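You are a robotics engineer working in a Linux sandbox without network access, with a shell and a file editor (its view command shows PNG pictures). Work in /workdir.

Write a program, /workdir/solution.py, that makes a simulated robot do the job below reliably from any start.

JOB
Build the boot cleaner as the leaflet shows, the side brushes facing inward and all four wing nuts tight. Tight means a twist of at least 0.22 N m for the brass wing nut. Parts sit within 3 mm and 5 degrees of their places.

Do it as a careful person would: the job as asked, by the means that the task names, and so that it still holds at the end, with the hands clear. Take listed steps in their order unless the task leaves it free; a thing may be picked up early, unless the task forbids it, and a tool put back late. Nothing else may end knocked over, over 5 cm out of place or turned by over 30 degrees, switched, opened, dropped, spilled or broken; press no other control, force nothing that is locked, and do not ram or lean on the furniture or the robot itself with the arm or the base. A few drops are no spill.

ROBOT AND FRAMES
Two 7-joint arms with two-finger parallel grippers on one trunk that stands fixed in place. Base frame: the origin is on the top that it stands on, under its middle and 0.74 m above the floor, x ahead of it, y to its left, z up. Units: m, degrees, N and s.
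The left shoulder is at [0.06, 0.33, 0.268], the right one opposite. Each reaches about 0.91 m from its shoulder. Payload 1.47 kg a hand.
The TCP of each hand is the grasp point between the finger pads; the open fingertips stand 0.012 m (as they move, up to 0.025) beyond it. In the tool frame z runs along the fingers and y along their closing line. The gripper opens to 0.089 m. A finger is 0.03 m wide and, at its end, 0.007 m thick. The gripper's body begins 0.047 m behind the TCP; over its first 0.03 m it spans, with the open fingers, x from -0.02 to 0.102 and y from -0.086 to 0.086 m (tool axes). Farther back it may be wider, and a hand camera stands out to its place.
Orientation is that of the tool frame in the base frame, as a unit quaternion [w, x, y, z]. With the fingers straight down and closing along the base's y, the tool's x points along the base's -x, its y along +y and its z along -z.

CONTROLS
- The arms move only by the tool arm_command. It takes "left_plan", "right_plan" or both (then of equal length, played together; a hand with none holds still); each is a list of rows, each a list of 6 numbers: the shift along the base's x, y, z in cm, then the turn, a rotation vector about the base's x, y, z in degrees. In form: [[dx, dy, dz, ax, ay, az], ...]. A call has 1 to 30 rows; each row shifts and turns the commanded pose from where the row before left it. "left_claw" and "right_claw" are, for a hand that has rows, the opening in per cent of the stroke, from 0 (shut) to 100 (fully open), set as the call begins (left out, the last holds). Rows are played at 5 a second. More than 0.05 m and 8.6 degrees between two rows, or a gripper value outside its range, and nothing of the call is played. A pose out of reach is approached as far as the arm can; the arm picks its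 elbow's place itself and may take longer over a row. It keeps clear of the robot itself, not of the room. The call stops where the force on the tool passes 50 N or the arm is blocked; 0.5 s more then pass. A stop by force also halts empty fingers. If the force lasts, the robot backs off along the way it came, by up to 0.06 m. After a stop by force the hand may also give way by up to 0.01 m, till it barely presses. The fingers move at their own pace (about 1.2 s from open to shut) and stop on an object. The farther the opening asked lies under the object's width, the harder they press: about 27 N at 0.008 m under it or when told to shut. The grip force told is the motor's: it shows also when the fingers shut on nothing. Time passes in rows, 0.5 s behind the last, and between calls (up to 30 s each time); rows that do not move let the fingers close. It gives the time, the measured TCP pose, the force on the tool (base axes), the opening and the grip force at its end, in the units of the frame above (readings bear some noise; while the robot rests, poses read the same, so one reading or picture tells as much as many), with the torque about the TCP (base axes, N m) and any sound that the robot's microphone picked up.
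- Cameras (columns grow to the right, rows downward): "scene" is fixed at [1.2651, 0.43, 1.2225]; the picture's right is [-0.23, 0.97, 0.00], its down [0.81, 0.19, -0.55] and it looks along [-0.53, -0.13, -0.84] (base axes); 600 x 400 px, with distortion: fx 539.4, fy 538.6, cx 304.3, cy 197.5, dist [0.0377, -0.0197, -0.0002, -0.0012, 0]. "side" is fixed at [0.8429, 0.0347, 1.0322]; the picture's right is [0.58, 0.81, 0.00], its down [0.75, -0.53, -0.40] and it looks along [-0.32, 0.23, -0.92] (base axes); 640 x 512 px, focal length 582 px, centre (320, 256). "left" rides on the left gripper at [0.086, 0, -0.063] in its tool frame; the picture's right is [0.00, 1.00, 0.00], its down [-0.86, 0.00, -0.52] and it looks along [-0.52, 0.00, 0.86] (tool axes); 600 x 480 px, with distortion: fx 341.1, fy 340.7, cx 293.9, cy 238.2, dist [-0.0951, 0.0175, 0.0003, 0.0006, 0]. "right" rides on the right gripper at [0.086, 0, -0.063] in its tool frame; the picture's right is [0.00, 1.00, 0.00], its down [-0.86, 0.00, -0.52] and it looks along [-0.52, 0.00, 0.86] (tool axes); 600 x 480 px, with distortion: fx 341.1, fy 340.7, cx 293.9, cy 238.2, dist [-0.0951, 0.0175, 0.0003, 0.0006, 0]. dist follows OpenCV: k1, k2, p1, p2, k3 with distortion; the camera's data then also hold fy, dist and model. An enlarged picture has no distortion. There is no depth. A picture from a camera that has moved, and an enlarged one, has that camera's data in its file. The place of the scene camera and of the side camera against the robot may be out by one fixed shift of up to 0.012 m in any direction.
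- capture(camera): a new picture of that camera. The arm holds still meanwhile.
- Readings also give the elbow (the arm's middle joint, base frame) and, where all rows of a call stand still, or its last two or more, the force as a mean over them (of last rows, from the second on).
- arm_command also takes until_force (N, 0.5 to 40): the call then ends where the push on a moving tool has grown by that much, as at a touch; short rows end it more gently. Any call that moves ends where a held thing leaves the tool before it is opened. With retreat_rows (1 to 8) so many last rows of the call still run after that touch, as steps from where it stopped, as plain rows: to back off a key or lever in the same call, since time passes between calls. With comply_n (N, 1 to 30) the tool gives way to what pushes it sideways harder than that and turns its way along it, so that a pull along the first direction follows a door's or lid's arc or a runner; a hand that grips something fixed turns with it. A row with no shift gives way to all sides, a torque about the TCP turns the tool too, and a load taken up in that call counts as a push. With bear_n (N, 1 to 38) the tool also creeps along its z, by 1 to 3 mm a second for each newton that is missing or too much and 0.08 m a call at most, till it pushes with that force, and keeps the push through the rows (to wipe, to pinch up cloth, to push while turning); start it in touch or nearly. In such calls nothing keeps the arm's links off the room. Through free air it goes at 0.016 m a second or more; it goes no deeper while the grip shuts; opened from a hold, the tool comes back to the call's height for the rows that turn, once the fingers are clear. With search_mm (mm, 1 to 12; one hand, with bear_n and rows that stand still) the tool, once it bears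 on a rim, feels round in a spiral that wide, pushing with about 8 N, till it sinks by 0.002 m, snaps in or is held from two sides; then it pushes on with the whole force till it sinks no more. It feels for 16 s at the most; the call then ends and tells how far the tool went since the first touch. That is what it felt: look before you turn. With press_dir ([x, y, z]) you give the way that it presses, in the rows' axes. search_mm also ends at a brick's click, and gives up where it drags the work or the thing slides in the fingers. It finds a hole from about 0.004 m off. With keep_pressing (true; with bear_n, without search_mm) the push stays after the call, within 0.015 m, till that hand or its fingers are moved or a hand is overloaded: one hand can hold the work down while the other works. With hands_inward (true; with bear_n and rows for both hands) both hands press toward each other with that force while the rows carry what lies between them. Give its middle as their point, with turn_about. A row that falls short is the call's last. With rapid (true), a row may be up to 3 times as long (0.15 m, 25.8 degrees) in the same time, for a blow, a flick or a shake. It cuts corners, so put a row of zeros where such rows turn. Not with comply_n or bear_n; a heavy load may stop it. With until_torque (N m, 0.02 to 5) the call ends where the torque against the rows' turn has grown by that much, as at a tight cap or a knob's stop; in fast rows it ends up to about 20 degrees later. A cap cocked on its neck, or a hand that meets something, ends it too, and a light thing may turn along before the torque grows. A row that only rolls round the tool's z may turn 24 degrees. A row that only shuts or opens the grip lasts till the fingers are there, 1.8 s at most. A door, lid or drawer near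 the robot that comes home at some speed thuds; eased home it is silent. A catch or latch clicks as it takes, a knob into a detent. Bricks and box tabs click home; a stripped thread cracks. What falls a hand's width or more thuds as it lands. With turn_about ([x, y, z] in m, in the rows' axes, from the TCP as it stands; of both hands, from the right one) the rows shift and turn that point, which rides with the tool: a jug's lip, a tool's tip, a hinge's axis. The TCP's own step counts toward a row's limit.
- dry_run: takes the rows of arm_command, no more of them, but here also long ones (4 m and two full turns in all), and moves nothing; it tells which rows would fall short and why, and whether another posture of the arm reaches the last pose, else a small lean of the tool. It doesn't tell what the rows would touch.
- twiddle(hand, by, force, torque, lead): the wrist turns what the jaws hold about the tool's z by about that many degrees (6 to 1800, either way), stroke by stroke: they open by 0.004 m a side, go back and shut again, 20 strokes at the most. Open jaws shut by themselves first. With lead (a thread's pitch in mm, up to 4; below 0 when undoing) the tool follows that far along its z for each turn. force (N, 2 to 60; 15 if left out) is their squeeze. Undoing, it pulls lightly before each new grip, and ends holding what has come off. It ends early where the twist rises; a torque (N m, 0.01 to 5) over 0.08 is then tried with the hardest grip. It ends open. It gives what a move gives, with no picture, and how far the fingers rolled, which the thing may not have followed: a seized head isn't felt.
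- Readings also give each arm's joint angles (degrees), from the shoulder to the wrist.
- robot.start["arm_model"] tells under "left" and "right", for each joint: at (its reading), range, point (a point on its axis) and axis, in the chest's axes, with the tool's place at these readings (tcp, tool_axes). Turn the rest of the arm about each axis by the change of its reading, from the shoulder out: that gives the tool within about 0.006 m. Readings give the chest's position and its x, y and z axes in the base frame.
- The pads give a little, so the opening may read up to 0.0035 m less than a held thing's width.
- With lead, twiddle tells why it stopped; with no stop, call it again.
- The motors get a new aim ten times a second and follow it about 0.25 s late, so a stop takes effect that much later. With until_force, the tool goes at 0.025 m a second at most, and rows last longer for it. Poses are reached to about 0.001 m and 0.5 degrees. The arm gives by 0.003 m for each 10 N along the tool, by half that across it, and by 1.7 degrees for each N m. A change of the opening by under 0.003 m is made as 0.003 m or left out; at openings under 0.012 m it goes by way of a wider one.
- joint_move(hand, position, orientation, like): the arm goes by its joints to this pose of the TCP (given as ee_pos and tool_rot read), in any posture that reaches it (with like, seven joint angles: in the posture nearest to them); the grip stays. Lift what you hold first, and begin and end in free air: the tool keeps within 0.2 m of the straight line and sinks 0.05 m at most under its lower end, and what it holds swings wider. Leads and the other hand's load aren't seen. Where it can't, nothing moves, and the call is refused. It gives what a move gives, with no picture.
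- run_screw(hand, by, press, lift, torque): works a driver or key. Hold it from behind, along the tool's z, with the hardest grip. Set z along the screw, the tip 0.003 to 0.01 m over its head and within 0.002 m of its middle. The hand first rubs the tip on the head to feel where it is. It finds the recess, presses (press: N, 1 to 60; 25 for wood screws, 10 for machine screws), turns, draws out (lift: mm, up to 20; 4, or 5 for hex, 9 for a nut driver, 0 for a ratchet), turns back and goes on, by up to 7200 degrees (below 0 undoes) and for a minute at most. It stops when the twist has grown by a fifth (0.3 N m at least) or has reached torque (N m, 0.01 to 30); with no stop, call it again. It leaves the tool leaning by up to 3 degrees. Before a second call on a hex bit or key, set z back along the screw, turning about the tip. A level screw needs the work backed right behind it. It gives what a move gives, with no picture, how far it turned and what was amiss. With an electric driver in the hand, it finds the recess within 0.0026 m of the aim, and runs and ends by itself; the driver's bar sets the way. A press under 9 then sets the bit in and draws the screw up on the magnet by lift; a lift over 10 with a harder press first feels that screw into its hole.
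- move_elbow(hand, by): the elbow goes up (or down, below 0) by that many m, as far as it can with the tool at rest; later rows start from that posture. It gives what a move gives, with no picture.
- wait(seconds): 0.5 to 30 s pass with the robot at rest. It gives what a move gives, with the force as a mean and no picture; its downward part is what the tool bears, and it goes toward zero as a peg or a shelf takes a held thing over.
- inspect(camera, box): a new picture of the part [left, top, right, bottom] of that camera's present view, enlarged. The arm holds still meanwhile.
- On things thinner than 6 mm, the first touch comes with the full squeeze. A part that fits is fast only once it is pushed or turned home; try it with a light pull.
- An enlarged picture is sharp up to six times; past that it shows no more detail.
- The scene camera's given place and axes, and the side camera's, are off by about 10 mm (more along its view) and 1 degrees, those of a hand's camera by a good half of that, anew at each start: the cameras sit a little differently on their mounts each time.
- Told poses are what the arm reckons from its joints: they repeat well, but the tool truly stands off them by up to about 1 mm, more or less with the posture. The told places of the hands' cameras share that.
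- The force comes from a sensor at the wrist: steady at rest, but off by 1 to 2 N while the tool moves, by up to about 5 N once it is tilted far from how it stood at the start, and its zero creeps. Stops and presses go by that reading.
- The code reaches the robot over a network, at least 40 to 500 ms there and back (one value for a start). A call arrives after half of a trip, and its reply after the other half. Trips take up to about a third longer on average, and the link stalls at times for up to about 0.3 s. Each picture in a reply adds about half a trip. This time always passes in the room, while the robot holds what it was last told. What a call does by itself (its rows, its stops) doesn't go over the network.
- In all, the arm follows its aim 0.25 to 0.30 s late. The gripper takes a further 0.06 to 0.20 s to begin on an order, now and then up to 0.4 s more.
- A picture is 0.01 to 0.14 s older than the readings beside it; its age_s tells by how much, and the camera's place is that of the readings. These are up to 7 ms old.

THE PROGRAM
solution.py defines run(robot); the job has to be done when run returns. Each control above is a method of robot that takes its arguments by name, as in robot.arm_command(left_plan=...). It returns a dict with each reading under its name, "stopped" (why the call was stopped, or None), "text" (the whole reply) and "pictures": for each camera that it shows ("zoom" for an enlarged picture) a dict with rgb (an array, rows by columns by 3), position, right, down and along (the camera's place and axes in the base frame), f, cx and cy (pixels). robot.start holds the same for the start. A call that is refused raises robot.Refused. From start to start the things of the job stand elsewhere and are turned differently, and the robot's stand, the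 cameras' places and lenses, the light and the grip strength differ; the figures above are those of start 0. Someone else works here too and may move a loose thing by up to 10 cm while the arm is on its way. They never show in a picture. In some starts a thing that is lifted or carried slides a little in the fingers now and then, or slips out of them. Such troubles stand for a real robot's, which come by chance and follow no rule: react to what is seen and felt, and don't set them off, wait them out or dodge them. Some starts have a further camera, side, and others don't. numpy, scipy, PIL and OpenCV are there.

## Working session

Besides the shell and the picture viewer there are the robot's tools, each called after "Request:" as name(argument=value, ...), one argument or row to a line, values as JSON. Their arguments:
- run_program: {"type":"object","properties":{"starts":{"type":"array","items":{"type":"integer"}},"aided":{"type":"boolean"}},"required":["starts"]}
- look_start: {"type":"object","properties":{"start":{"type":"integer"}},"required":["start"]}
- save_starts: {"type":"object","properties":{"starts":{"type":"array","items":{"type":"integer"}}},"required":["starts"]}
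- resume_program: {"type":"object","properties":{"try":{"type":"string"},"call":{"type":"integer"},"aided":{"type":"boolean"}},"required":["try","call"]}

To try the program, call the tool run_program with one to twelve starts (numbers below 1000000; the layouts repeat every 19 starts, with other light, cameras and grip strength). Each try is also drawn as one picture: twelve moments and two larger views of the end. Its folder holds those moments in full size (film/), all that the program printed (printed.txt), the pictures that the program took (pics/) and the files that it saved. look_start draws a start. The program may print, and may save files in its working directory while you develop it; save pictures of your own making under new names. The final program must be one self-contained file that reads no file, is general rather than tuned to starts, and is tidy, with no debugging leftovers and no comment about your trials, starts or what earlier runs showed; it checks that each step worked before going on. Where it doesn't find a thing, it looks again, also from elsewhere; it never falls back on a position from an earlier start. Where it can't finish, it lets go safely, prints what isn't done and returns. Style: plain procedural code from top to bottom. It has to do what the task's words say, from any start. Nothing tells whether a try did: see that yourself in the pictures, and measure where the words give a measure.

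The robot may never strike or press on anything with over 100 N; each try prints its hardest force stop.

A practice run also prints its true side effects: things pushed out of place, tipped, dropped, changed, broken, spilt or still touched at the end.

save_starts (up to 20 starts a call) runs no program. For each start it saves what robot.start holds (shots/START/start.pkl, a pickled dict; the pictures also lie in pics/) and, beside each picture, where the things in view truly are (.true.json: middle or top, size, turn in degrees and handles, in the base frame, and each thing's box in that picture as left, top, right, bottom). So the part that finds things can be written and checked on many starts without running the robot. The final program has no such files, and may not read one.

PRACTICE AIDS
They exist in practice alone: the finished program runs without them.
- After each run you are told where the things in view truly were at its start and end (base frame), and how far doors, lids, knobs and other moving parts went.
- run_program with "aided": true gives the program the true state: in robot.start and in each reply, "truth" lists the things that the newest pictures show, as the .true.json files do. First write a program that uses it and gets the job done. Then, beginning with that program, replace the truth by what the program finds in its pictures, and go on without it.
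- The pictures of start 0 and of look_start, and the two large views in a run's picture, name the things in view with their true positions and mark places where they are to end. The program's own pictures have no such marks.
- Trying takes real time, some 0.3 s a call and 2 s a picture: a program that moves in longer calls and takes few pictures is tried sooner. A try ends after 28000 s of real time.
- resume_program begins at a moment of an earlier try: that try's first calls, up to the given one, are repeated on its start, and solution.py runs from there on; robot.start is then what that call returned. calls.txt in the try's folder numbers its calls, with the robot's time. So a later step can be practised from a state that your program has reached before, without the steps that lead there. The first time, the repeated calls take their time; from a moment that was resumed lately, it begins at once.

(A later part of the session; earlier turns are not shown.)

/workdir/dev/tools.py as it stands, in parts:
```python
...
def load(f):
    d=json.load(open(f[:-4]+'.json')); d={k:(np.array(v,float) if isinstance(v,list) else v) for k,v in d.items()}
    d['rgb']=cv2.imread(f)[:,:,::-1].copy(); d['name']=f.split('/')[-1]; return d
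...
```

View /workdir/tmp/a.png

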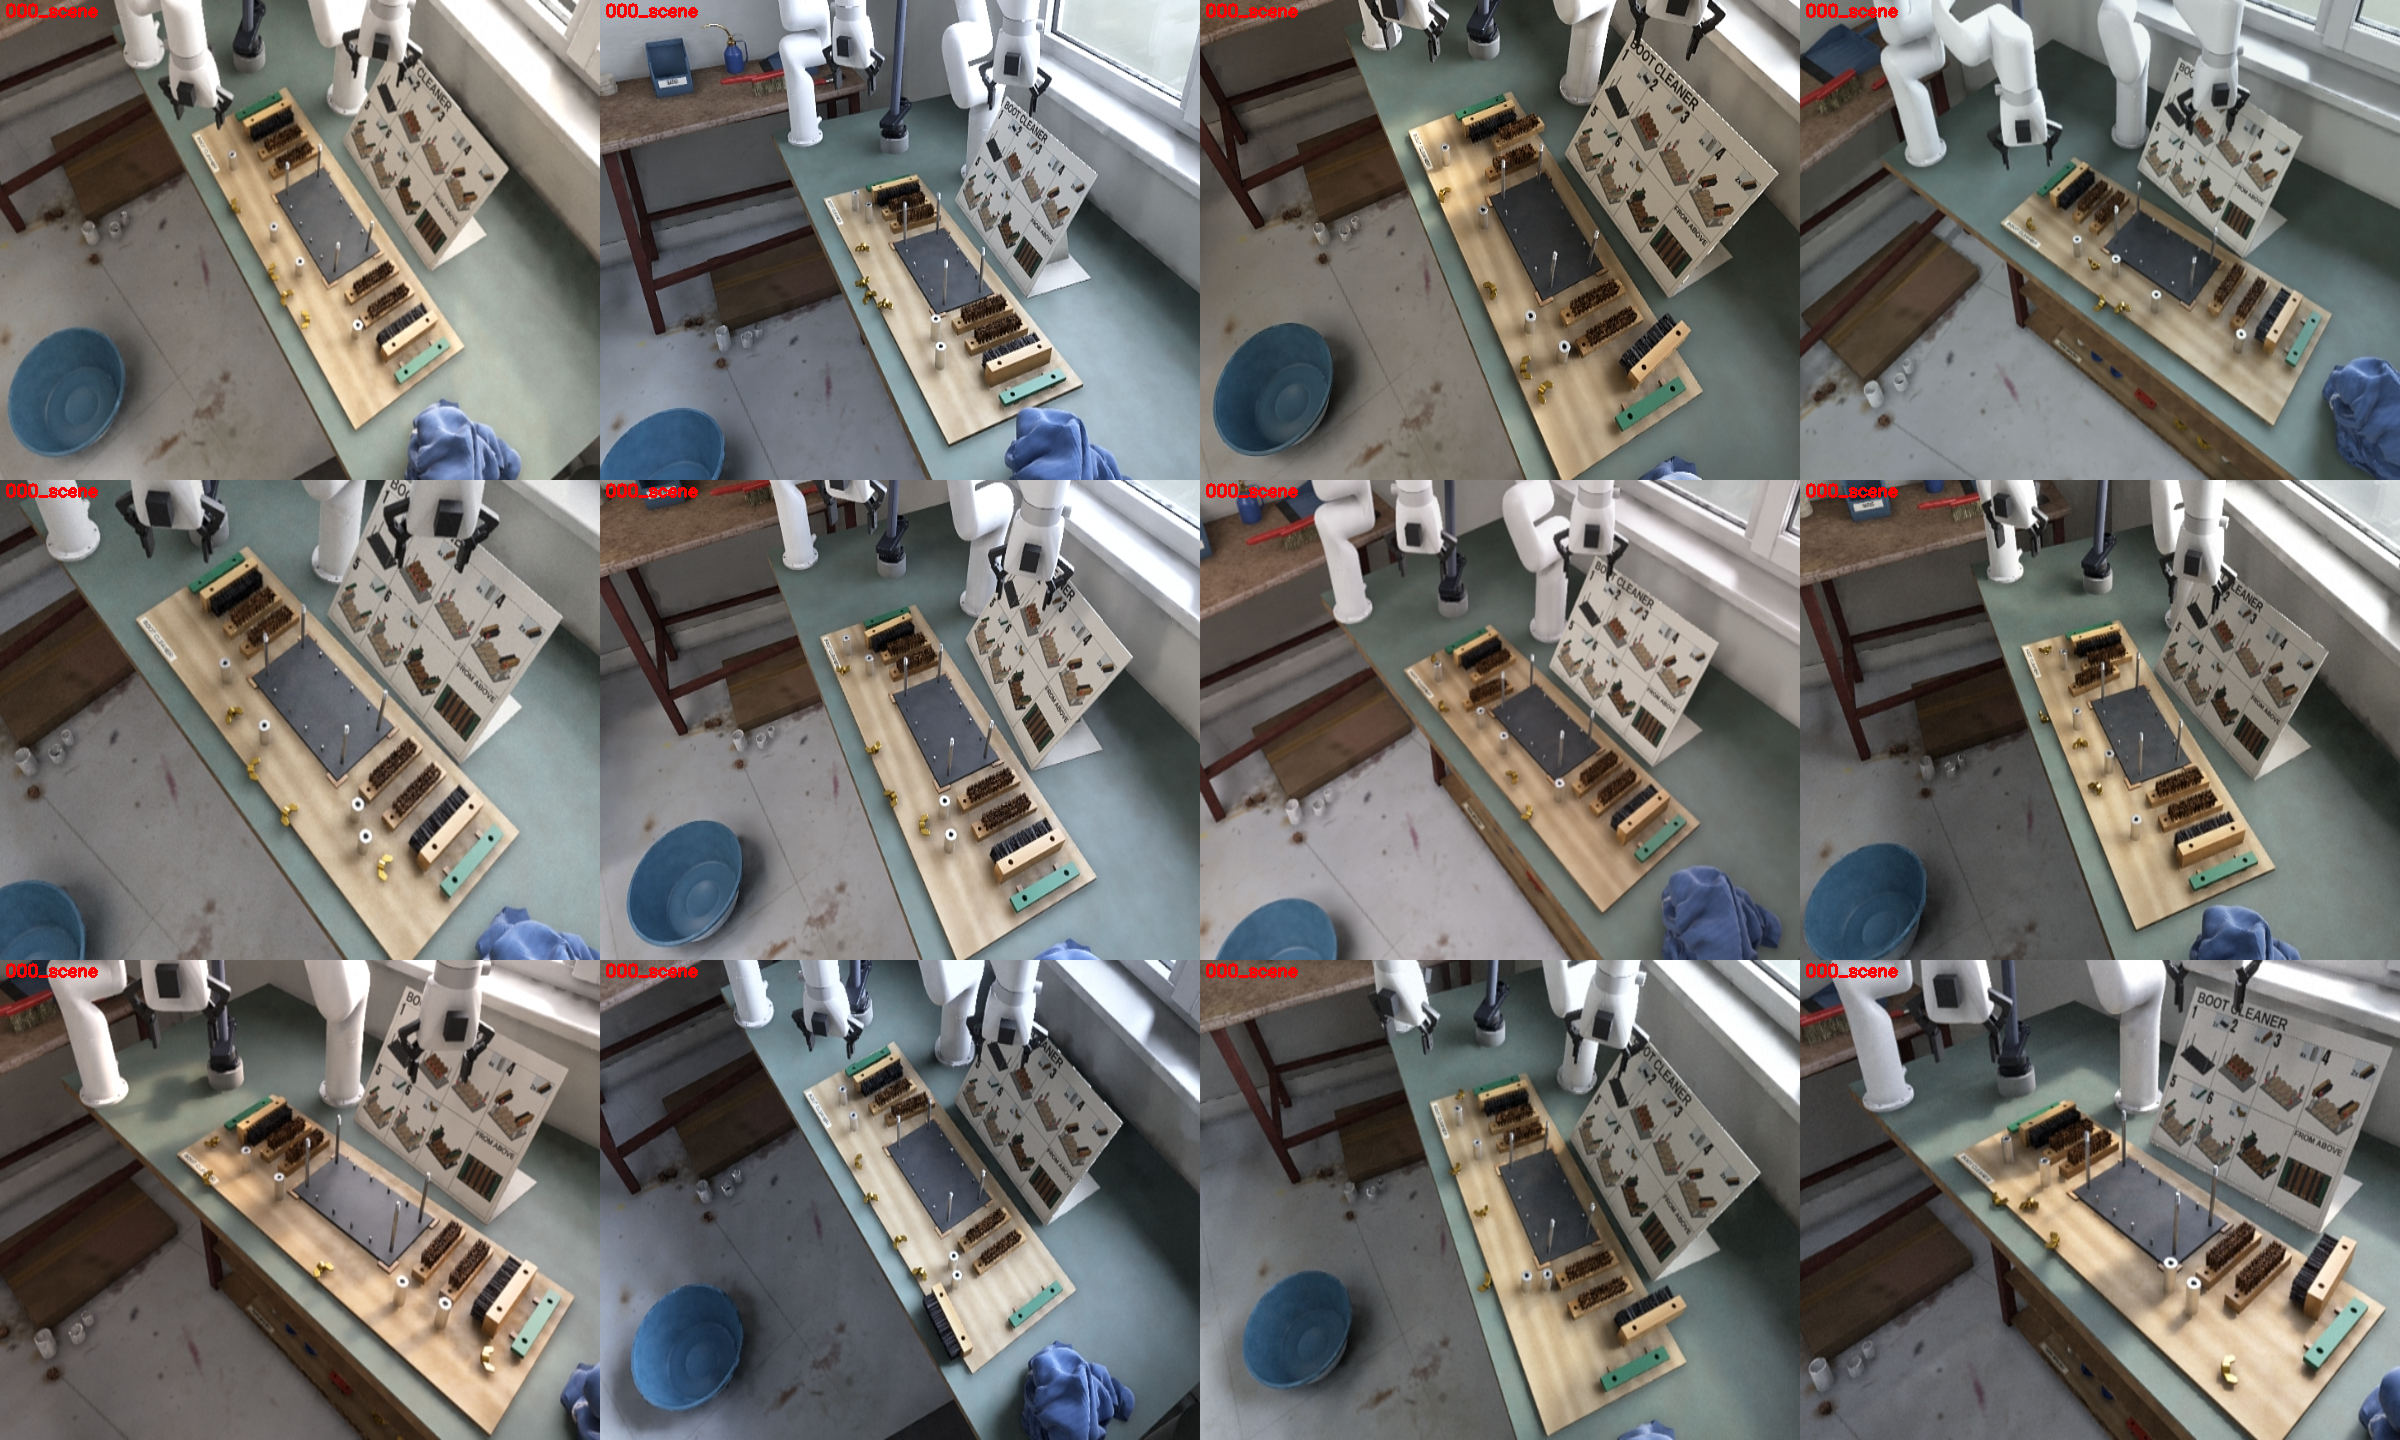

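```bash
mkdir -p /workdir/src; cd /workdir/src; cat > a_geom.py <<'E'
"""Builds the boot cleaner with the left arm, guided by its hand camera."""
import itertools

import cv2
import numpy as np
from scipy.optimize import least_squares
from scipy.spatial import ConvexHull
from scipy.spatial.transform import Rotation

X, Y, UP = np.eye(3)
S = {}  # what the program knows: the robot, its last readings, the plate, the parts


# ---------------------------------------------------------------- poses (4 x 4 matrices)

def spin(vector):
    """Rotation matrix of a rotation vector in degrees."""
    return cv2.Rodrigues(np.radians(np.array(vector, float)))[0]


def spin_of(matrix):
    return np.degrees(Rotation.from_matrix(matrix[:3, :3]).as_rotvec())


def frame(place=(0, 0, 0), turn=np.eye(3)):
    pose = np.eye(4)
    pose[:3, :3], pose[:3, 3] = turn, place
    return pose


def flat(place, yaw=0.0):
    return frame(place, spin(UP * yaw))


def inverse(pose):
    return frame(-pose[:3, 3] @ pose[:3, :3], pose[:3, :3].T)


def apply(pose, points):
    return np.asarray(points) @ pose[:3, :3].T + pose[:3, 3]


def raised(pose, height):
    return frame(UP * height) @ pose


def at_height(pose, z):
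    return raised(pose, z - pose[2, 3])


def nudged(pose, change):
    """The pose shifted (mm) and turned (degrees) along its own axes."""
    return pose @ frame(np.array(change[:3]) / 1000, spin(change[3:]))


def wrap(angle):
    return (angle + 180) % 360 - 180


def heading(vector):
    return np.degrees(np.arctan2(vector[1], vector[0]))


def toward(yaw):
    return spin(UP * yaw)[:, 0]


def lean_of(pose):
    return np.degrees(np.arccos(np.clip(pose[2, 2], -1, 1)))


def fingers_down(yaw, tilt=0.0):
    """Tool orientation with the camera's side toward yaw; tilt lifts that side."""
    return spin(UP * yaw) @ np.diag([1.0, -1.0, -1.0]) @ spin(Y * tilt)


def swing_and_yaw(pose):
    axis = np.cross(-UP, pose[:3, 2])
    size = np.linalg.norm(axis)
    swing = axis / max(size, 1e-9) * np.degrees(np.arctan2(size, -pose[2, 2]))
    return swing, heading(spin(-swing) @ pose[:3, 0])
E
cat > c_cam.py <<'E'


# ---------------------------------------------------------------- cameras

def camera_pose(picture, mount=None):
    left, _, right = np.linalg.svd(np.column_stack([picture[k] for k in ("right", "down", "along")]))
    told = frame(picture["position"], left @ right)
    return told if mount is None else nudged(told, mount)


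def project(picture, points, pose=None):
    local = apply(inverse(picture["pose"] if pose is None else pose), points)
    depth = np.maximum(local[..., 2], 0.01)
    x, y = np.clip(local[..., 0] / depth, -3, 3), np.clip(local[..., 1] / depth, -3, 3)
    k1, k2, p1, p2 = picture.get("dist", np.zeros(5))[:4]
    r2 = np.minimum(x * x + y * y, 1.6)
    gain = 1 + k1 * r2 + k2 * r2 * r2
    column = x * gain + 2 * p1 * x * y + p2 * (r2 + 2 * x * x)
    row = y * gain + 2 * p2 * x * y + p1 * (r2 + 2 * y * y)
    return np.stack([column * picture["f"] + picture["cx"],
                     row * picture.get("fy", picture["f"]) + picture["cy"]], -1)


def on_plane(picture, pixels, z):
    lens = np.array([[picture["f"], 0, picture["cx"]],
                     [0, picture.get("fy", picture["f"]), picture["cy"]], [0, 0, 1]])
    flat_rays = cv2.undistortPoints(np.array(pixels, float).reshape(-1, 1, 2), lens,
                                    np.array(picture.get("dist", np.zeros(5)), float))[:, 0]
    rays = np.c_[flat_rays, np.ones(len(flat_rays))] @ picture["pose"][:3, :3].T
    eye = picture["pose"][:3, 3]
    return eye + rays * ((z - eye[2]) / np.minimum(rays[:, 2:], -0.05))


def sample(image, pixels):
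    pixels = np.asarray(pixels, np.float32)
    grid = pixels.reshape(1, -1, 2) if pixels.ndim == 2 else pixels
    values = cv2.remap(image, grid, None, cv2.INTER_LINEAR, borderMode=cv2.BORDER_REPLICATE)
    return values[0] if pixels.ndim == 2 else values


def spot_plate(picture):
    """Rough pose of the base plate: a dark, bluish rectangle of the right size on bright wood."""
    logs = np.log(cv2.GaussianBlur(picture["rgb"].astype(np.float32), (0, 0), 1.0) + 8)
    warmth = 2 * (logs[..., 0] - logs[..., 2]) + logs[..., 1]
    best, found = 0.3, None
    for level in np.arange(warmth.min(), warmth.max(), 0.06):
        mask = cv2.morphologyEx((warmth < level).astype(np.uint8), cv2.MORPH_OPEN, np.ones((5, 5)))
        for contour in cv2.findContours(mask, cv2.RETR_LIST, cv2.CHAIN_APPROX_SIMPLE)[0]:
            if cv2.contourArea(contour) < 1200:
                continue
            rim = on_plane(picture, contour[:, 0], PLATE_Z)[:, :2].astype(np.float32)
            middle, size, yaw = cv2.minAreaRect(rim)
            misfit = np.abs(np.sort(size)[::-1] / (2 * PLATE_HALF[:2]) - 1).sum()
            misfit += 1 - cv2.contourArea(rim) / max(size[0] * size[1], 1e-6)
            pose = flat([*middle, PLATE_Z], yaw + 90 * (size[1] > size[0]))
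            around = apply(pose, [[u, v, 0] for u in (-0.06, 0, 0.06) for v in (-0.1, 0.1)])
            if misfit < best and np.median(sample(warmth, project(picture, around))) > level + 0.2:
                best, found = misfit, pose
    return found
E
cat > /workdir/tmp/t_plate.py <<'E'
import pickle,json,glob,time
exec(open('/workdir/src/a_geom.py').read()); exec(open('/workdir/src/c_cam.py').read())
PLATE_Z=0.017; PLATE_HALF=np.array([0.135,0.0785,0.004])
for s in range(19):
    d=pickle.load(open(f'/workdir/shots/{s}/start.pkl','rb'))
    T={}
    for f in glob.glob(f'/workdir/shots/{s}/pics/*.true.json'):
        for t in json.load(open(f))['things']: T[(t['name'],tuple(t['centre']))]=t
    c=np.mean([k[1] for k in T if k[0]=='top rail'],0)-0.0145*toward(135)
    for cam in('scene','side'):
        p=d['pictures'][cam]; p['pose']=camera_pose(p); t=time.time(); P=spot_plate(p)
        print(s,cam,None if P is None else (((P[:3,3]-c)[:2]*1e3).round(),round(heading(P[:,0])%180,1)),round(time.time()-t,2),end=' | ')
    print()
E
cd /workdir; OMP_NUM_THREADS=1 python3 tmp/t_plate.py
```

```text
0 scene (array([-16., -52.]), np.float64(45.0)) 0.04 | 0 side (array([ 11., -19.]), np.float64(45.1)) 0.04 | 
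1 scene (array([24., 10.]), np.float64(45.4)) 0.03 | 1 side (array([ -2., -11.]), np.float64(44.7)) 0.05 | 
2 scene (array([19.,  7.]), np.float64(47.7)) 0.03 | 2 side (array([-1.,  2.]), np.float64(45.9)) 0.04 | 
3 scene (array([ 3., -9.]), np.float64(44.5)) 0.03 | 3 side (array([4., 5.]), np.float64(44.7)) 0.04 | 
4 scene (array([-4.,  4.]), np.float64(44.5)) 0.03 | 4 side (array([12.,  1.]), np.float64(44.5)) 0.04 | 
5 scene (array([ 0., 36.]), np.float64(44.3)) 0.03 | 5 side (array([ 3., -3.]), np.float64(44.8)) 0.04 | 
6 scene (array([-28., -17.]), np.float64(44.2)) 0.03 | 6 side (array([-3.,  3.]), np.float64(44.6)) 0.05 | 
7 scene (array([5., 9.]), np.float64(45.0)) 0.03 | 7 side (array([  9., -10.]), np.float64(44.7)) 0.04 | 
8 scene (array([-5., -7.]), np.float64(45.0)) 0.03 | 8 side (array([ -3., -17.]), np.float64(45.5)) 0.04 | 
9 scene (array([ 2., -6.]), np.float64(45.7)) 0.03 | 9 side (array([3., 4.]), np.float64(45.4)) 0.04 | 
10 scene (array([19., 26.]), np.float64(45.2)) 0.03 | 10 side (array([-3., -9.]), np.float64(44.2)) 0.04 | 
11 scene (array([-6.,  9.]), np.float64(44.9)) 0.03 | 11 side (array([6., 1.]), np.float64(45.3)) 0.04 | 
12 scene (array([-21.,  -6.]), np.float64(45.1)) 0.03 | 12 side (array([5., 6.]), np.float64(45.0)) 0.04 | 
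13 scene (array([0., 7.]), np.float64(45.1)) 0.04 | 13 side (array([-9.,  6.]), np.float64(44.8)) 0.05 | 
14 scene (array([-3.,  2.]), np.float64(44.5)) 0.03 | 14 side (array([4., 6.]), np.float64(44.7)) 0.04 | 
15 scene (array([ -6., -18.]), np.float64(45.5)) 0.03 | 15 side (array([-7., 15.]), np.float64(44.4)) 0.04 | 
16 scene (array([-14., -16.]), np.float64(45.7)) 0.04 | 16 side (array([-6., -9.]), np.float64(45.0)) 0.04 | 
17 scene (array([10., -0.]), np.float64(45.3)) 0.03 | 17 side (array([5., 6.]), np.float64(44.2)) 0.05 | 
18 scene (array([-16.,  22.]), np.float64(44.1)) 0.04 | 18 side (array([-12.,   5.]), np.float64(45.0)) 0.04 | 
```

```bash
cd /workdir/src; cat > d_move.py <<'E'


# ---------------------------------------------------------------- moving the arm

def call(control, **arguments):
    reply = getattr(S["robot"], control)(**arguments)
    if "left_ee_pos" in reply:
        S["reply"] = reply
    return reply


def tool(hand="left"):
    w, x, y, z = S["reply"][hand + "_tool_rot"]
    return frame(S["reply"][hand + "_ee_pos"], Rotation.from_quat([x, y, z, w]).as_matrix())


def opening():
    return S["reply"]["left_opening"]


def claw(width):
    return float(np.clip(100 * width / STROKE, 0, 100))


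def azimuth(pose):
    return heading(pose[:3, 3] - S["shoulder"])


def between(start, goal, fractions, wrist=0.0):
    """Poses on the way; the yaw goes the way round that the last joint allows."""
    swing0, yaw0 = swing_and_yaw(start)
    swing1, yaw1 = swing_and_yaw(goal)
    yaw0 = azimuth(start) + wrist + wrap(yaw0 - azimuth(start) - wrist)
    yaw1 = yaw0 + wrap(yaw1 - yaw0)
    if abs(yaw1 - yaw0) > 15:
        yaw1 = azimuth(goal) + wrap(yaw1 - azimuth(goal))
    return [frame(start[:3, 3] + t * (goal[:3, 3] - start[:3, 3]),
                  spin(swing0 + t * (swing1 - swing0)) @ fingers_down(yaw0 + t * (yaw1 - yaw0)))
            for t in fractions]


def rows_through(poses):
    return [np.r_[100 * (b[:3, 3] - a[:3, 3]), spin_of(b @ inverse(a))].tolist()
            for a, b in zip(poses, poses[1:])]


def glide(goal, width=None, gently=False, **options):
    """Moves the tool straight to a pose; tells whether nothing stopped it."""
    start, wrist = tool(), S["reply"]["left_joint angles"][6]
    probe = np.array(rows_through(between(start, goal, np.linspace(0, 1, 13), wrist)))
    count = max(np.linalg.norm(probe[:, :3], axis=1).max() / 4.5, np.linalg.norm(probe[:, 3:], axis=1).max() / 8.2) * 12
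    steps = np.ones(int(count) + 1)
    if gently:
        steps = np.r_[0.15, 0.3, 0.5, 0.75, steps, 0.5]
    rows = rows_through(between(start, goal, np.r_[0, np.cumsum(steps)] / steps.sum(), wrist))
    if width is not None:
        options["left_claw"] = claw(width)
    for first in range(0, len(rows), 30):
        if call("arm_command", left_plan=rows[first:first + 30], **options)["stopped"]:
            return False
    return True


def grip(width):
    call("arm_command", left_plan=[[0.0] * 6], left_claw=claw(width))


def raise_elbow():
    if abs(S["reply"]["left_joint angles"][2]) > 15:
        try:
            call("move_elbow", hand="left", by=0.2)
        except S["robot"].Refused:
            pass


def park_right_arm():
    shift = (np.array([0.35, -0.28, 0.36]) - tool("right")[:3, 3]) * 100
    count = int(np.linalg.norm(shift) / 4.5) + 1
    call("arm_command", right_plan=[[*(shift / count).tolist(), 0.0, 0.0, 0.0]] * count)
E
cat > /workdir/tmp/collect.py <<'E'

STROKE=0.0888; PLATE_Z=0.017; PLATE_HALF=np.array([0.135,0.0785,0.004])
def snap(tag):
    import pickle
    r=call("capture",camera="left"); p=r["pictures"]["left"]; p["pose"]=camera_pose(p)
    S["log"].append(dict(tag=tag,pic={k:v for k,v in p.items() if k!='rgb'},png=cv2.imencode('.png',p['rgb'][:,:,::-1])[1].tobytes(),tool=tool(),opening=opening(),truth=r.get("truth"),q=S["reply"]["left_joint angles"]))
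    for t in r.get("truth",[]): S["T"][(t['name'],round(t['centre'][0],2),round(t['centre'][1],2))]=t
    print(tag,S["reply"]["time_s"],S["reply"]["left_joint angles"],S["reply"]["stopped"])
    return p
def run(robot):
    import pickle
    S.update(robot=robot,reply=robot.start,shoulder=np.array([0.06,0.33,0.268]),log=[],T={})
    p=robot.start["pictures"]["scene"]; p["pose"]=camera_pose(p); P=spot_plate(p)
    if P[0,0]<0: P=P@flat((0,0,0),180)
    park_right_arm(); glide(at_height(tool(),0.38))
    y=heading(P[:,0])
    def view(u,v,z,yaw,tilt,tag):
        glide(frame([*apply(P,[u,v,0])[:2],z],fingers_down(y+yaw,tilt))); raise_elbow(); return snap(tag)
    glide(frame([*apply(P,[0,-0.03,0])[:2],0.36],fingers_down(y+90)))
    Q=spot_plate(snap('first'))
    if Q is not None: P=Q if Q[0,0]>0 else Q@flat((0,0,0),180)
    else: print('NO PLATE')
    y=heading(P[:,0]); S['log'].append(dict(tag='plate',P=P))
    view(0,0,0.2,90,0,'cal'); view(0,0,0.2,0,0,'cal'); view(0,0,0.19,-90,0,'cal')
    view(0.26,-0.04,0.3,-90,20,'survey'); view(0,-0.04,0.3,-90,20,'survey'); view(-0.27,-0.04,0.3,-90,20,'survey')
    seen=[]
    for t in sorted(S['T'].values(),key=lambda t:t['centre'][0]+t['centre'][1]):
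        c=np.array(t['centre']); n=t['name']
        if 'base' in n or any(np.linalg.norm(c-s)<0.02 for s,_ in seen) or sum(m==n for _,m in seen)>=(4 if 'nut' in n else 2 if 'sole' not in n else 1): continue
        seen.append((c,n)); a=heading(c-S['shoulder']); r=np.hypot(*(c-S['shoulder'])[:2])
        yaw=t['yaw']-90
        if abs(wrap(yaw-a))>(130 if 'nut' in n else 90): yaw+=180
        R=fingers_down(yaw)
        if r>0.7: R=fingers_down(a,25)
        T=frame([c[0],c[1],0.12],R); glide(at_height(tool(),0.2)); glide(at_height(T,0.2),width=0.06); raise_elbow()
        uv=apply(inverse(P),c)
        if abs(uv[0])>0.26 or abs(wrap(yaw-y+90))<60: glide(T)
        snap(n)
    pickle.dump(S['log'],open('log.pkl','wb'))
E
cd /workdir; cat src/a_geom.py src/c_cam.py src/d_move.py tmp/collect.py > solution.py
```

```text
(no output)
```

Request:
run_program(
  starts=[20,21,22,23],
  aided=true,
)

```text
start 20: the program ran to its end; ended at 80 s after 66 calls; force stops 0; side effects: none; picture: runs/014_start20/film.png
truly, at the start (base frame, m): sole brush middle [0.385, 0.223, 0.03], turned 45.0 degrees; sole brush middle [0.342, 0.179, 0.03], turned 45.0 degrees; sole brush middle [0.654, 0.491, 0.03], turned 45.0 degrees; sole brush middle [0.698, 0.535, 0.03], turned 45.0 degrees; side brush middle [0.291, 0.128, 0.029], turned 45.0 degrees; top rail middle [0.243, 0.08, 0.021], turned 45.0 degrees; side brush middle [0.749, 0.586, 0.029], turned -135.0 degrees; top rail middle [0.797, 0.634, 0.021], turned 45.0 degrees; spacer sleeve middle [0.421, 0.091, 0.034], turned 37.0 degrees; spacer sleeve middle [0.385, 0.031, 0.034], turned 44.0 degrees; spacer sleeve middle [0.742, 0.403, 0.034], turned 91.0 degrees; spacer sleeve middle [0.808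, 0.436, 0.034], turned 23.0 degrees; brass wing nut middle [0.683, 0.211, 0.009], turned 142.0 degrees; brass wing nut middle [0.644, 0.173, 0.008], turned -65.0 degrees; brass wing nut middle [0.702, 0.262, 0.017], turned 98.0 degrees; brass wing nut middle [0.541, 0.127, 0.017], turned 104.0 degrees
truly, at the end (base frame, m): sole brush middle [0.385, 0.223, 0.03], turned 45.0 degrees; sole brush middle [0.342, 0.179, 0.03], turned 45.0 degrees; sole brush middle [0.654, 0.491, 0.03], turned 45.0 degrees; sole brush middle [0.698, 0.535, 0.03], turned 45.0 degrees; side brush middle [0.291, 0.128, 0.029], turned 45.0 degrees; top rail middle [0.243, 0.08, 0.021], turned 45.0 degrees; side brush middle [0.749, 0.586, 0.029], turned -135.0 degrees; top rail middle [0.797, 0.634, 0.021], turned 45.0 degrees; spacer sleeve middle [0.421, 0.091, 0.034], turned 37.0 degrees; spacer sleeve middle [0.385, 0.031, 0.034], turned 44.0 degrees; spacer sleeve middle [0.742, 0.403, 0.034], turned 91.0 degrees; spacer sleeve middle [0.808, 0.436, 0.034], turned 23.0 degrees; brass wing nut middle [0.683, 0.211, 0.009], turned 142.0 degrees; brass wing nut middle [0.644, 0.173, 0.008], turned -65.0 degrees; brass wing nut middle [0.702, 0.262, 0.017], turned 98.0 degrees; brass wing nut middle [0.541, 0.127, 0.017], turned 104.0 degrees
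first 6.3 [-36.5, 0.6, 38.5, 94.4, -0.5, 85.4, 136.7] None
cal 9.3 [-36.6, 1.0, 34.9, 120.9, -0.4, 58.1, 133.1] None
cal 13.6 [-34.9, 1.0, 33.3, 121.0, -0.4, 57.9, 43.7] None
cal 17.9 [-33.5, 1.7, 32.1, 121.7, -1.1, 56.8, -46.0] None
survey 22.2 [-31.0, 46.5, 25.8, 44.5, -1.3, 81.6, -59.4] None
survey 26.4 [-39.2, -8.7, 32.9, 117.6, 23.6, 58.7, -61.6] None
survey 30.4 [16.9, -39.0, 12.1, 144.4, 16.2, 55.6, -24.4] None
top rail 35.8 [31.4, -23.4, 23.4, 157.5, 13.1, 45.0, -1.0] None
spacer sleeve 41.1 [24.0, 3.8, 18.8, 131.9, -1.9, 44.6, -1.8] None
side brush 45.3 [25.2, -23.1, 16.9, 157.7, 9.1, 45.3, -10.6] None
spacer sleeve 50.9 [21.0, 2.3, 12.5, 133.5, -0.9, 44.4, -18.6] None
sole brush 55.0 [18.8, -19.4, 9.8, 155.5, 4.3, 44.3, -20.4] None
brass wing nut 60.0 [12.7, 17.5, 11.0, 113.5, -4.4, 49.5, 39.8] None
brass wing nut 62.8 [9.7, 28.1, 6.9, 83.7, -3.5, 68.6, 41.9] None
brass wing nut 65.6 [10.0, 34.7, 1.2, 73.3, -0.8, 72.3, 63.7] None
brass wing nut 70.2 [1.2, 40.5, 6.9, 77.4, -5.2, 62.4, 16.9] None
side brush 75.4 [-20.5, 42.8, 0.1, 82.8, -0.2, 29.2, 0.3] None
top rail 79.4 [-22.1, 59.1, -0.5, 53.8, 0.6, 42.0, -0.4] None

start 21: the program ran to its end; ended at 97 s after 70 calls; force stops 0; side effects: none; picture: runs/014_start21/film.png
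truly, at the start (base frame, m): sole brush middle [0.385, 0.223, 0.03], turned 45.0 degrees; sole brush middle [0.342, 0.179, 0.03], turned 45.0 degrees; sole brush middle [0.654, 0.491, 0.03], turned 45.0 degrees; sole brush middle [0.698, 0.535, 0.03], turned 45.0 degrees; side brush middle [0.291, 0.128, 0.029], turned 45.0 degrees; top rail middle [0.243, 0.08, 0.021], turned 45.0 degrees; side brush middle [0.853, 0.458, 0.029], turned 137.0 degrees; top rail middle [0.797, 0.634, 0.021], turned 45.0 degrees; spacer sleeve middle [0.476, 0.101, 0.034], turned -11.0 degrees; spacer sleeve middle [0.609, 0.26, 0.034], turned -88.0 degrees; spacer sleeve middle [0.58, 0.215, 0.034], turned 40.0 degrees; spacer sleeve middle [0.792, 0.486, 0.034], turned -124.0 degrees; brass wing nut middle [0.425, 0.013, 0.017], turned 40.0 degrees; brass wing nut middle [0.512, 0.063, 0.017], turned 43.0 degrees; brass wing nut middle [0.535, 0.144, 0.017], turned 165.0 degrees; brass wing nut middle [0.77, 0.385, 0.017], turned 51.0 degrees
truly, at the end (base frame, m): sole brush middle [0.385, 0.223, 0.03], turned 45.0 degrees; sole brush middle [0.378, 0.126, 0.03], turned 44.0 degrees; sole brush middle [0.654, 0.491, 0.03], turned 45.0 degrees; sole brush middle [0.698, 0.535, 0.03], turned 45.0 degrees; side brush middle [0.291, 0.128, 0.029], turned 45.0 degrees; top rail middle [0.243, 0.08, 0.021], turned 45.0 degrees; side brush middle [0.853, 0.458, 0.029], turned 137.0 degrees; top rail middle [0.797, 0.634, 0.021], turned 45.0 degrees; spacer sleeve middle [0.476, 0.101, 0.034], turned -11.0 degrees; spacer sleeve middle [0.609, 0.26, 0.034], turned -88.0 degrees; spacer sleeve middle [0.58, 0.215, 0.034], turned 40.0 degrees; spacer sleeve middle [0.792, 0.486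, 0.034], turned -124.0 degrees; brass wing nut middle [0.425, 0.013, 0.017], turned 40.0 degrees; brass wing nut middle [0.512, 0.063, 0.017], turned 43.0 degrees; brass wing nut middle [0.535, 0.144, 0.017], turned 165.0 degrees; brass wing nut middle [0.77, 0.385, 0.017], turned 51.0 degrees
first 7.1 [-35.6, 4.4, 36.8, 90.9, -2.7, 85.6, 137.6] None
cal 11.0 [-35.4, 3.1, 33.7, 118.7, -2.0, 58.8, 134.0] None
cal 15.4 [-35.4, 3.2, 33.7, 118.6, -2.0, 58.8, 44.4] None
cal 20.1 [-35.8, 3.8, 34.2, 119.6, -2.5, 57.5, -45.4] None
survey 23.7 [-29.7, 51.2, 27.2, 36.6, -3.8, 84.8, -58.8] None
survey 27.4 [-42.3, -6.9, 35.6, 115.7, 23.1, 59.0, -61.7] None
survey 31.6 [13.4, -37.9, 13.8, 143.4, 18.0, 55.8, -27.2] None
top rail 37.2 [25.4, -24.3, 29.7, 157.1, 16.7, 45.8, -3.8] None
side brush 43.8 [21.4, -23.7, 20.5, 158.1, 11.6, 44.9, -13.3] None
brass wing nut 50.0 [19.3, 11.4, 22.2, 122.7, -5.7, 46.9, -4.7] None
sole brush 55.3 [14.2, -19.8, 14.4, 155.4, 7.0, 44.2, -22.1] None
brass wing nut 61.8 [15.5, 18.4, 16.2, 112.6, -6.6, 50.1, -12.1] None
spacer sleeve 68.6 [9.9, 9.6, 19.3, 124.9, -4.1, 46.0, -69.3] None
brass wing nut 75.6 [13.6, 9.1, 8.0, 110.9, -1.3, 59.9, 97.4] None
spacer sleeve 82.2 [0.3, 19.5, 13.3, 110.8, -6.2, 50.6, -33.1] None
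brass wing nut 87.7 [-5.3, 38.3, 1.0, 90.5, -0.6, 26.3, 0.4] None
side brush 92.3 [-8.9, 61.3, -0.6, 49.7, 0.5, 44.0, 0.0] None
top rail 96.9 [-20.9, 58.9, -2.9, 54.1, 3.3, 41.9, -1.4] None

start 22: the program ran to its end; ended at 87 s after 68 calls; force stops 0; side effects: none; picture: runs/014_start22/film.png
truly, at the start (base frame, m): sole brush middle [0.385, 0.223, 0.03], turned 45.0 degrees; sole brush middle [0.292, 0.207, 0.03], turned 48.0 degrees; sole brush middle [0.654, 0.491, 0.03], turned 45.0 degrees; sole brush middle [0.698, 0.535, 0.03], turned 45.0 degrees; side brush middle [0.291, 0.128, 0.029], turned 45.0 degrees; top rail middle [0.243, 0.08, 0.021], turned 45.0 degrees; side brush middle [0.706, 0.624, 0.029], turned -125.0 degrees; top rail middle [0.797, 0.634, 0.021], turned 45.0 degrees; spacer sleeve middle [0.559, 0.204, 0.034], turned 142.0 degrees; spacer sleeve middle [0.431, 0.053, 0.034], turned 88.0 degrees; spacer sleeve middle [0.742, 0.375, 0.034], turned 103.0 degrees; spacer sleeve middle [0.774, 0.453, 0.034], turned -153.0 degrees; brass wing nut middle [0.817, 0.389, 0.017], turned -157.0 degrees; brass wing nut middle [0.521, 0.085, 0.017], turned 173.0 degrees; brass wing nut middle [0.843, 0.435, 0.017], turned 165.0 degrees; brass wing nut middle [0.699, 0.273, 0.017], turned 47.0 degrees
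truly, at the end (base frame, m): sole brush middle [0.385, 0.223, 0.03], turned 45.0 degrees; sole brush middle [0.292, 0.207, 0.03], turned 48.0 degrees; sole brush middle [0.654, 0.491, 0.03], turned 45.0 degrees; sole brush middle [0.698, 0.535, 0.03], turned 45.0 degrees; side brush middle [0.291, 0.128, 0.029], turned 45.0 degrees; top rail middle [0.243, 0.08, 0.021], turned 45.0 degrees; side brush middle [0.706, 0.624, 0.029], turned -125.0 degrees; top rail middle [0.797, 0.634, 0.021], turned 45.0 degrees; spacer sleeve middle [0.559, 0.204, 0.034], turned 142.0 degrees; spacer sleeve middle [0.431, 0.053, 0.034], turned 88.0 degrees; spacer sleeve middle [0.742, 0.375, 0.034], turned 103.0 degrees; spacer sleeve middle [0.774, 0.453, 0.034], turned -153.0 degrees; brass wing nut middle [0.817, 0.389, 0.017], turned -157.0 degrees; brass wing nut middle [0.521, 0.085, 0.017], turned 173.0 degrees; brass wing nut middle [0.843, 0.435, 0.017], turned 165.0 degrees; brass wing nut middle [0.699, 0.273, 0.017], turned 47.0 degrees
first 6.4 [-29.2, 6.3, 32.1, 88.8, -3.4, 85.8, 137.2] None
cal 10.2 [-30.5, 3.5, 28.4, 117.9, -2.0, 58.9, 133.1] None
cal 14.5 [-31.1, 3.5, 28.7, 118.1, -1.8, 59.0, 42.9] None
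cal 18.8 [-31.9, 4.0, 29.6, 119.4, -2.1, 57.1, -46.5] None
survey 22.9 [-25.6, 57.0, 22.8, 24.4, -1.8, 90.3, -60.6] None
survey 26.6 [-39.4, -5.8, 32.6, 114.9, 22.0, 59.3, -62.1] None
survey 30.4 [6.9, -39.1, 17.7, 143.2, 22.1, 57.6, -31.8] None
top rail 37.1 [32.2, -23.2, 22.6, 157.4, 12.3, 45.0, -0.7] None
side brush 40.9 [27.7, -22.8, 14.4, 158.0, 7.8, 44.6, -9.7] None
spacer sleeve 46.5 [18.7, 7.6, 18.4, 127.3, -3.7, 45.7, 37.4] None
sole brush 51.6 [23.6, -33.7, 4.8, 166.1, 3.6, 47.5, -17.2] None
brass wing nut 58.3 [9.1, 12.0, 20.3, 107.6, -4.5, 61.2, 114.3] None
spacer sleeve 62.1 [-1.7, 10.2, 16.9, 109.7, -3.2, 60.4, 68.8] None
brass wing nut 69.2 [0.3, 39.6, 6.6, 78.7, -4.7, 61.7, -35.4] None
brass wing nut 72.9 [-3.0, 43.4, -2.4, 67.8, 2.5, 43.9, -1.4] None
brass wing nut 76.7 [-5.9, 56.7, -3.0, 58.1, 3.3, 40.2, -1.4] None
side brush 82.2 [-18.6, 38.2, -6.9, 90.9, 7.8, 26.4, -4.7] None
top rail 87.0 [-19.0, 58.9, -6.3, 54.7, 7.0, 41.3, -2.7] None

start 23: the program ran to its end; ended at 95 s after 71 calls; force stops 0; side effects: none; picture: runs/014_start23/film.png
truly, at the start (base frame, m): sole brush middle [0.297, 0.238, 0.03], turned -129.0 degrees; sole brush middle [0.271, 0.179, 0.03], turned 45.0 degrees; sole brush middle [0.583, 0.491, 0.03], turned 45.0 degrees; sole brush middle [0.627, 0.535, 0.03], turned 45.0 degrees; side brush middle [0.22, 0.128, 0.029], turned 45.0 degrees; top rail middle [0.172, 0.08, 0.021], turned 45.0 degrees; side brush middle [0.678, 0.586, 0.029], turned -135.0 degrees; top rail middle [0.726, 0.634, 0.021], turned 45.0 degrees; spacer sleeve middle [0.624, 0.335, 0.034], turned 87.0 degrees; spacer sleeve middle [0.328, 0.083, 0.034], turned 133.0 degrees; spacer sleeve middle [0.679, 0.396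, 0.034], turned 45.0 degrees; spacer sleeve middle [0.73, 0.491, 0.034], turned -78.0 degrees; brass wing nut middle [0.573, 0.219, 0.017], turned 178.0 degrees; brass wing nut middle [0.368, -0.011, 0.017], turned 121.0 degrees; brass wing nut middle [0.473, 0.101, 0.017], turned 29.0 degrees; brass wing nut middle [0.528, 0.135, 0.01], turned -123.0 degrees
truly, at the end (base frame, m): sole brush middle [0.297, 0.238, 0.03], turned -129.0 degrees; sole brush middle [0.271, 0.179, 0.03], turned 45.0 degrees; sole brush middle [0.583, 0.491, 0.03], turned 45.0 degrees; sole brush middle [0.627, 0.535, 0.03], turned 45.0 degrees; side brush middle [0.26, 0.083, 0.029], turned 44.0 degrees; top rail middle [0.172, 0.08, 0.021], turned 45.0 degrees; side brush middle [0.678, 0.586, 0.029], turned -135.0 degrees; top rail middle [0.726, 0.634, 0.021], turned 45.0 degrees; spacer sleeve middle [0.624, 0.335, 0.034], turned 87.0 degrees; spacer sleeve middle [0.328, 0.083, 0.034], turned 133.0 degrees; spacer sleeve middle [0.679, 0.396, 0.034], turned 45.0 degrees; spacer sleeve middle [0.73, 0.491, 0.034], turned -78.0 degrees; brass wing nut middle [0.573, 0.219, 0.017], turned 178.0 degrees; brass wing nut middle [0.368, -0.011, 0.017], turned 121.0 degrees; brass wing nut middle [0.473, 0.101, 0.017], turned 29.0 degrees; brass wing nut middle [0.528, 0.135, 0.01], turned -123.0 degrees
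first 7.1 [-43.7, -14.4, 40.8, 106.2, 9.3, 85.0, 130.0] None
cal 11.0 [-45.3, -15.6, 40.6, 134.0, 11.9, 58.4, 122.5] None
cal 15.4 [-31.8, -13.3, 27.8, 134.1, 7.3, 57.8, 36.4] None
cal 19.8 [-23.7, -11.6, 20.3, 135.1, 4.9, 55.8, -51.7] None
survey 22.4 [-30.8, 25.7, 11.9, 75.4, 13.8, 71.7, -69.2] None
survey 25.8 [-27.6, -21.6, 18.9, 129.6, 26.4, 61.1, -65.4] None
survey 29.8 [21.7, -53.1, 12.8, 151.4, 16.9, 62.2, -19.6] None
top rail 35.4 [46.0, -32.2, 21.7, 163.7, 15.6, 47.9, 8.9] None
side brush 39.5 [40.7, -35.6, 12.3, 166.6, 9.2, 48.8, -0.6] None
brass wing nut 46.1 [22.5, 7.5, 25.9, 127.9, -4.5, 45.8, 82.5] None
spacer sleeve 51.2 [18.9, -11.4, 23.9, 147.4, 6.6, 43.3, 80.4] None
sole brush 56.9 [37.0, -34.3, -1.4, 166.2, -1.2, 48.4, -8.2] None
brass wing nut 63.0 [35.5, 9.0, -6.7, 125.3, 1.5, 46.0, -33.0] None
brass wing nut 67.6 [35.0, 14.8, -13.0, 117.6, 4.7, 48.0, -13.9] None
brass wing nut 74.0 [34.7, 12.9, -24.5, 107.1, 6.3, 61.1, 95.8] None
spacer sleeve 81.1 [14.8, 25.3, -17.6, 103.1, 9.7, 52.8, -10.4] None
side brush 87.0 [-13.3, 47.4, -15.0, 66.7, 11.8, 67.5, -73.4] None
top rail 94.1 [-12.1, 43.7, -16.1, 82.8, 19.5, 30.9, -11.5] None
```

```bash
cd /workdir; ls runs; cat runs/014*/printed.txt; ls runs/014*
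```

```text
002_start2
003_start2
004_start2
005_start2
006_start2
007_start2
008_start2
009_start2
010_start2
011_start2
012_start2
013_start2
014_start20
014_start21
014_start22
014_start23
first 6.3 [-36.5, 0.6, 38.5, 94.4, -0.5, 85.4, 136.7] None
cal 9.3 [-36.6, 1.0, 34.9, 120.9, -0.4, 58.1, 133.1] None
cal 13.6 [-34.9, 1.0, 33.3, 121.0, -0.4, 57.9, 43.7] None
cal 17.9 [-33.5, 1.7, 32.1, 121.7, -1.1, 56.8, -46.0] None
survey 22.2 [-31.0, 46.5, 25.8, 44.5, -1.3, 81.6, -59.4] None
survey 26.4 [-39.2, -8.7, 32.9, 117.6, 23.6, 58.7, -61.6] None
survey 30.4 [16.9, -39.0, 12.1, 144.4, 16.2, 55.6, -24.4] None
top rail 35.8 [31.4, -23.4, 23.4, 157.5, 13.1, 45.0, -1.0] None
spacer sleeve 41.1 [24.0, 3.8, 18.8, 131.9, -1.9, 44.6, -1.8] None
side brush 45.3 [25.2, -23.1, 16.9, 157.7, 9.1, 45.3, -10.6] None
spacer sleeve 50.9 [21.0, 2.3, 12.5, 133.5, -0.9, 44.4, -18.6] None
sole brush 55.0 [18.8, -19.4, 9.8, 155.5, 4.3, 44.3, -20.4] None
brass wing nut 60.0 [12.7, 17.5, 11.0, 113.5, -4.4, 49.5, 39.8] None
brass wing nut 62.8 [9.7, 28.1, 6.9, 83.7, -3.5, 68.6, 41.9] None
brass wing nut 65.6 [10.0, 34.7, 1.2, 73.3, -0.8, 72.3, 63.7] None
brass wing nut 70.2 [1.2, 40.5, 6.9, 77.4, -5.2, 62.4, 16.9] None
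side brush 75.4 [-20.5, 42.8, 0.1, 82.8, -0.2, 29.2, 0.3] None
top rail 79.4 [-22.1, 59.1, -0.5, 53.8, 0.6, 42.0, -0.4] None
first 7.1 [-35.6, 4.4, 36.8, 90.9, -2.7, 85.6, 137.6] None
cal 11.0 [-35.4, 3.1, 33.7, 118.7, -2.0, 58.8, 134.0] None
cal 15.4 [-35.4, 3.2, 33.7, 118.6, -2.0, 58.8, 44.4] None
cal 20.1 [-35.8, 3.8, 34.2, 119.6, -2.5, 57.5, -45.4] None
survey 23.7 [-29.7, 51.2, 27.2, 36.6, -3.8, 84.8, -58.8] None
survey 27.4 [-42.3, -6.9, 35.6, 115.7, 23.1, 59.0, -61.7] None
survey 31.6 [13.4, -37.9, 13.8, 143.4, 18.0, 55.8, -27.2] None
top rail 37.2 [25.4, -24.3, 29.7, 157.1, 16.7, 45.8, -3.8] None
side brush 43.8 [21.4, -23.7, 20.5, 158.1, 11.6, 44.9, -13.3] None
brass wing nut 50.0 [19.3, 11.4, 22.2, 122.7, -5.7, 46.9, -4.7] None
sole brush 55.3 [14.2, -19.8, 14.4, 155.4, 7.0, 44.2, -22.1] None
brass wing nut 61.8 [15.5, 18.4, 16.2, 112.6, -6.6, 50.1, -12.1] None
spacer sleeve 68.6 [9.9, 9.6, 19.3, 124.9, -4.1, 46.0, -69.3] None
brass wing nut 75.6 [13.6, 9.1, 8.0, 110.9, -1.3, 59.9, 97.4] None
spacer sleeve 82.2 [0.3, 19.5, 13.3, 110.8, -6.2, 50.6, -33.1] None
brass wing nut 87.7 [-5.3, 38.3, 1.0, 90.5, -0.6, 26.3, 0.4] None
side brush 92.3 [-8.9, 61.3, -0.6, 49.7, 0.5, 44.0, 0.0] None
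top rail 96.9 [-20.9, 58.9, -2.9, 54.1, 3.3, 41.9, -1.4] None
first 6.4 [-29.2, 6.3, 32.1, 88.8, -3.4, 85.8, 137.2] None
cal 10.2 [-30.5, 3.5, 28.4, 117.9, -2.0, 58.9, 133.1] None
cal 14.5 [-31.1, 3.5, 28.7, 118.1, -1.8, 59.0, 42.9] None
cal 18.8 [-31.9, 4.0, 29.6, 119.4, -2.1, 57.1, -46.5] None
survey 22.9 [-25.6, 57.0, 22.8, 24.4, -1.8, 90.3, -60.6] None
survey 26.6 [-39.4, -5.8, 32.6, 114.9, 22.0, 59.3, -62.1] None
survey 30.4 [6.9, -39.1, 17.7, 143.2, 22.1, 57.6, -31.8] None
top rail 37.1 [32.2, -23.2, 22.6, 157.4, 12.3, 45.0, -0.7] None
side brush 40.9 [27.7, -22.8, 14.4, 158.0, 7.8, 44.6, -9.7] None
spacer sleeve 46.5 [18.7, 7.6, 18.4, 127.3, -3.7, 45.7, 37.4] None
sole brush 51.6 [23.6, -33.7, 4.8, 166.1, 3.6, 47.5, -17.2] None
brass wing nut 58.3 [9.1, 12.0, 20.3, 107.6, -4.5, 61.2, 114.3] None
spacer sleeve 62.1 [-1.7, 10.2, 16.9, 109.7, -3.2, 60.4, 68.8] None
brass wing nut 69.2 [0.3, 39.6, 6.6, 78.7, -4.7, 61.7, -35.4] None
brass wing nut 72.9 [-3.0, 43.4, -2.4, 67.8, 2.5, 43.9, -1.4] None
brass wing nut 76.7 [-5.9, 56.7, -3.0, 58.1, 3.3, 40.2, -1.4] None
side brush 82.2 [-18.6, 38.2, -6.9, 90.9, 7.8, 26.4, -4.7] None
top rail 87.0 [-19.0, 58.9, -6.3, 54.7, 7.0, 41.3, -2.7] None
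first 7.1 [-43.7, -14.4, 40.8, 106.2, 9.3, 85.0, 130.0] None
cal 11.0 [-45.3, -15.6, 40.6, 134.0, 11.9, 58.4, 122.5] None
cal 15.4 [-31.8, -13.3, 27.8, 134.1, 7.3, 57.8, 36.4] None
cal 19.8 [-23.7, -11.6, 20.3, 135.1, 4.9, 55.8, -51.7] None
survey 22.4 [-30.8, 25.7, 11.9, 75.4, 13.8, 71.7, -69.2] None
survey 25.8 [-27.6, -21.6, 18.9, 129.6, 26.4, 61.1, -65.4] None
survey 29.8 [21.7, -53.1, 12.8, 151.4, 16.9, 62.2, -19.6] None
top rail 35.4 [46.0, -32.2, 21.7, 163.7, 15.6, 47.9, 8.9] None
side brush 39.5 [40.7, -35.6, 12.3, 166.6, 9.2, 48.8, -0.6] None
brass wing nut 46.1 [22.5, 7.5, 25.9, 127.9, -4.5, 45.8, 82.5] None
spacer sleeve 51.2 [18.9, -11.4, 23.9, 147.4, 6.6, 43.3, 80.4] None
sole brush 56.9 [37.0, -34.3, -1.4, 166.2, -1.2, 48.4, -8.2] None
brass wing nut 63.0 [35.5, 9.0, -6.7, 125.3, 1.5, 46.0, -33.0] None
brass wing nut 67.6 [35.0, 14.8, -13.0, 117.6, 4.7, 48.0, -13.9] None
brass wing nut 74.0 [34.7, 12.9, -24.5, 107.1, 6.3, 61.1, 95.8] None
spacer sleeve 81.1 [14.8, 25.3, -17.6, 103.1, 9.7, 52.8, -10.4] None
side brush 87.0 [-13.3, 47.4, -15.0, 66.7, 11.8, 67.5, -73.4] None
top rail 94.1 [-12.1, 43.7, -16.1, 82.8, 19.5, 30.9, -11.5] None
runs/014_start20:
calls.txt
film
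film.png
log.pkl
pics
printed.txt
solution.py

runs/014_start21:
calls.txt
film
film.png
log.pkl
pics
printed.txt
solution.py

runs/014_start22:
calls.txt
film
film.png
log.pkl
pics
printed.txt
solution.py

runs/014_start23:
calls.txt
film
film.png
log.pkl
pics
printed.txt
solution.py
```

```bash
cd /workdir; sed -i '/print(tag,S/d' tmp/collect.py; cat src/a_geom.py src/c_cam.py src/d_move.py tmp/collect.py > solution.py
```

```text
(no output)
```

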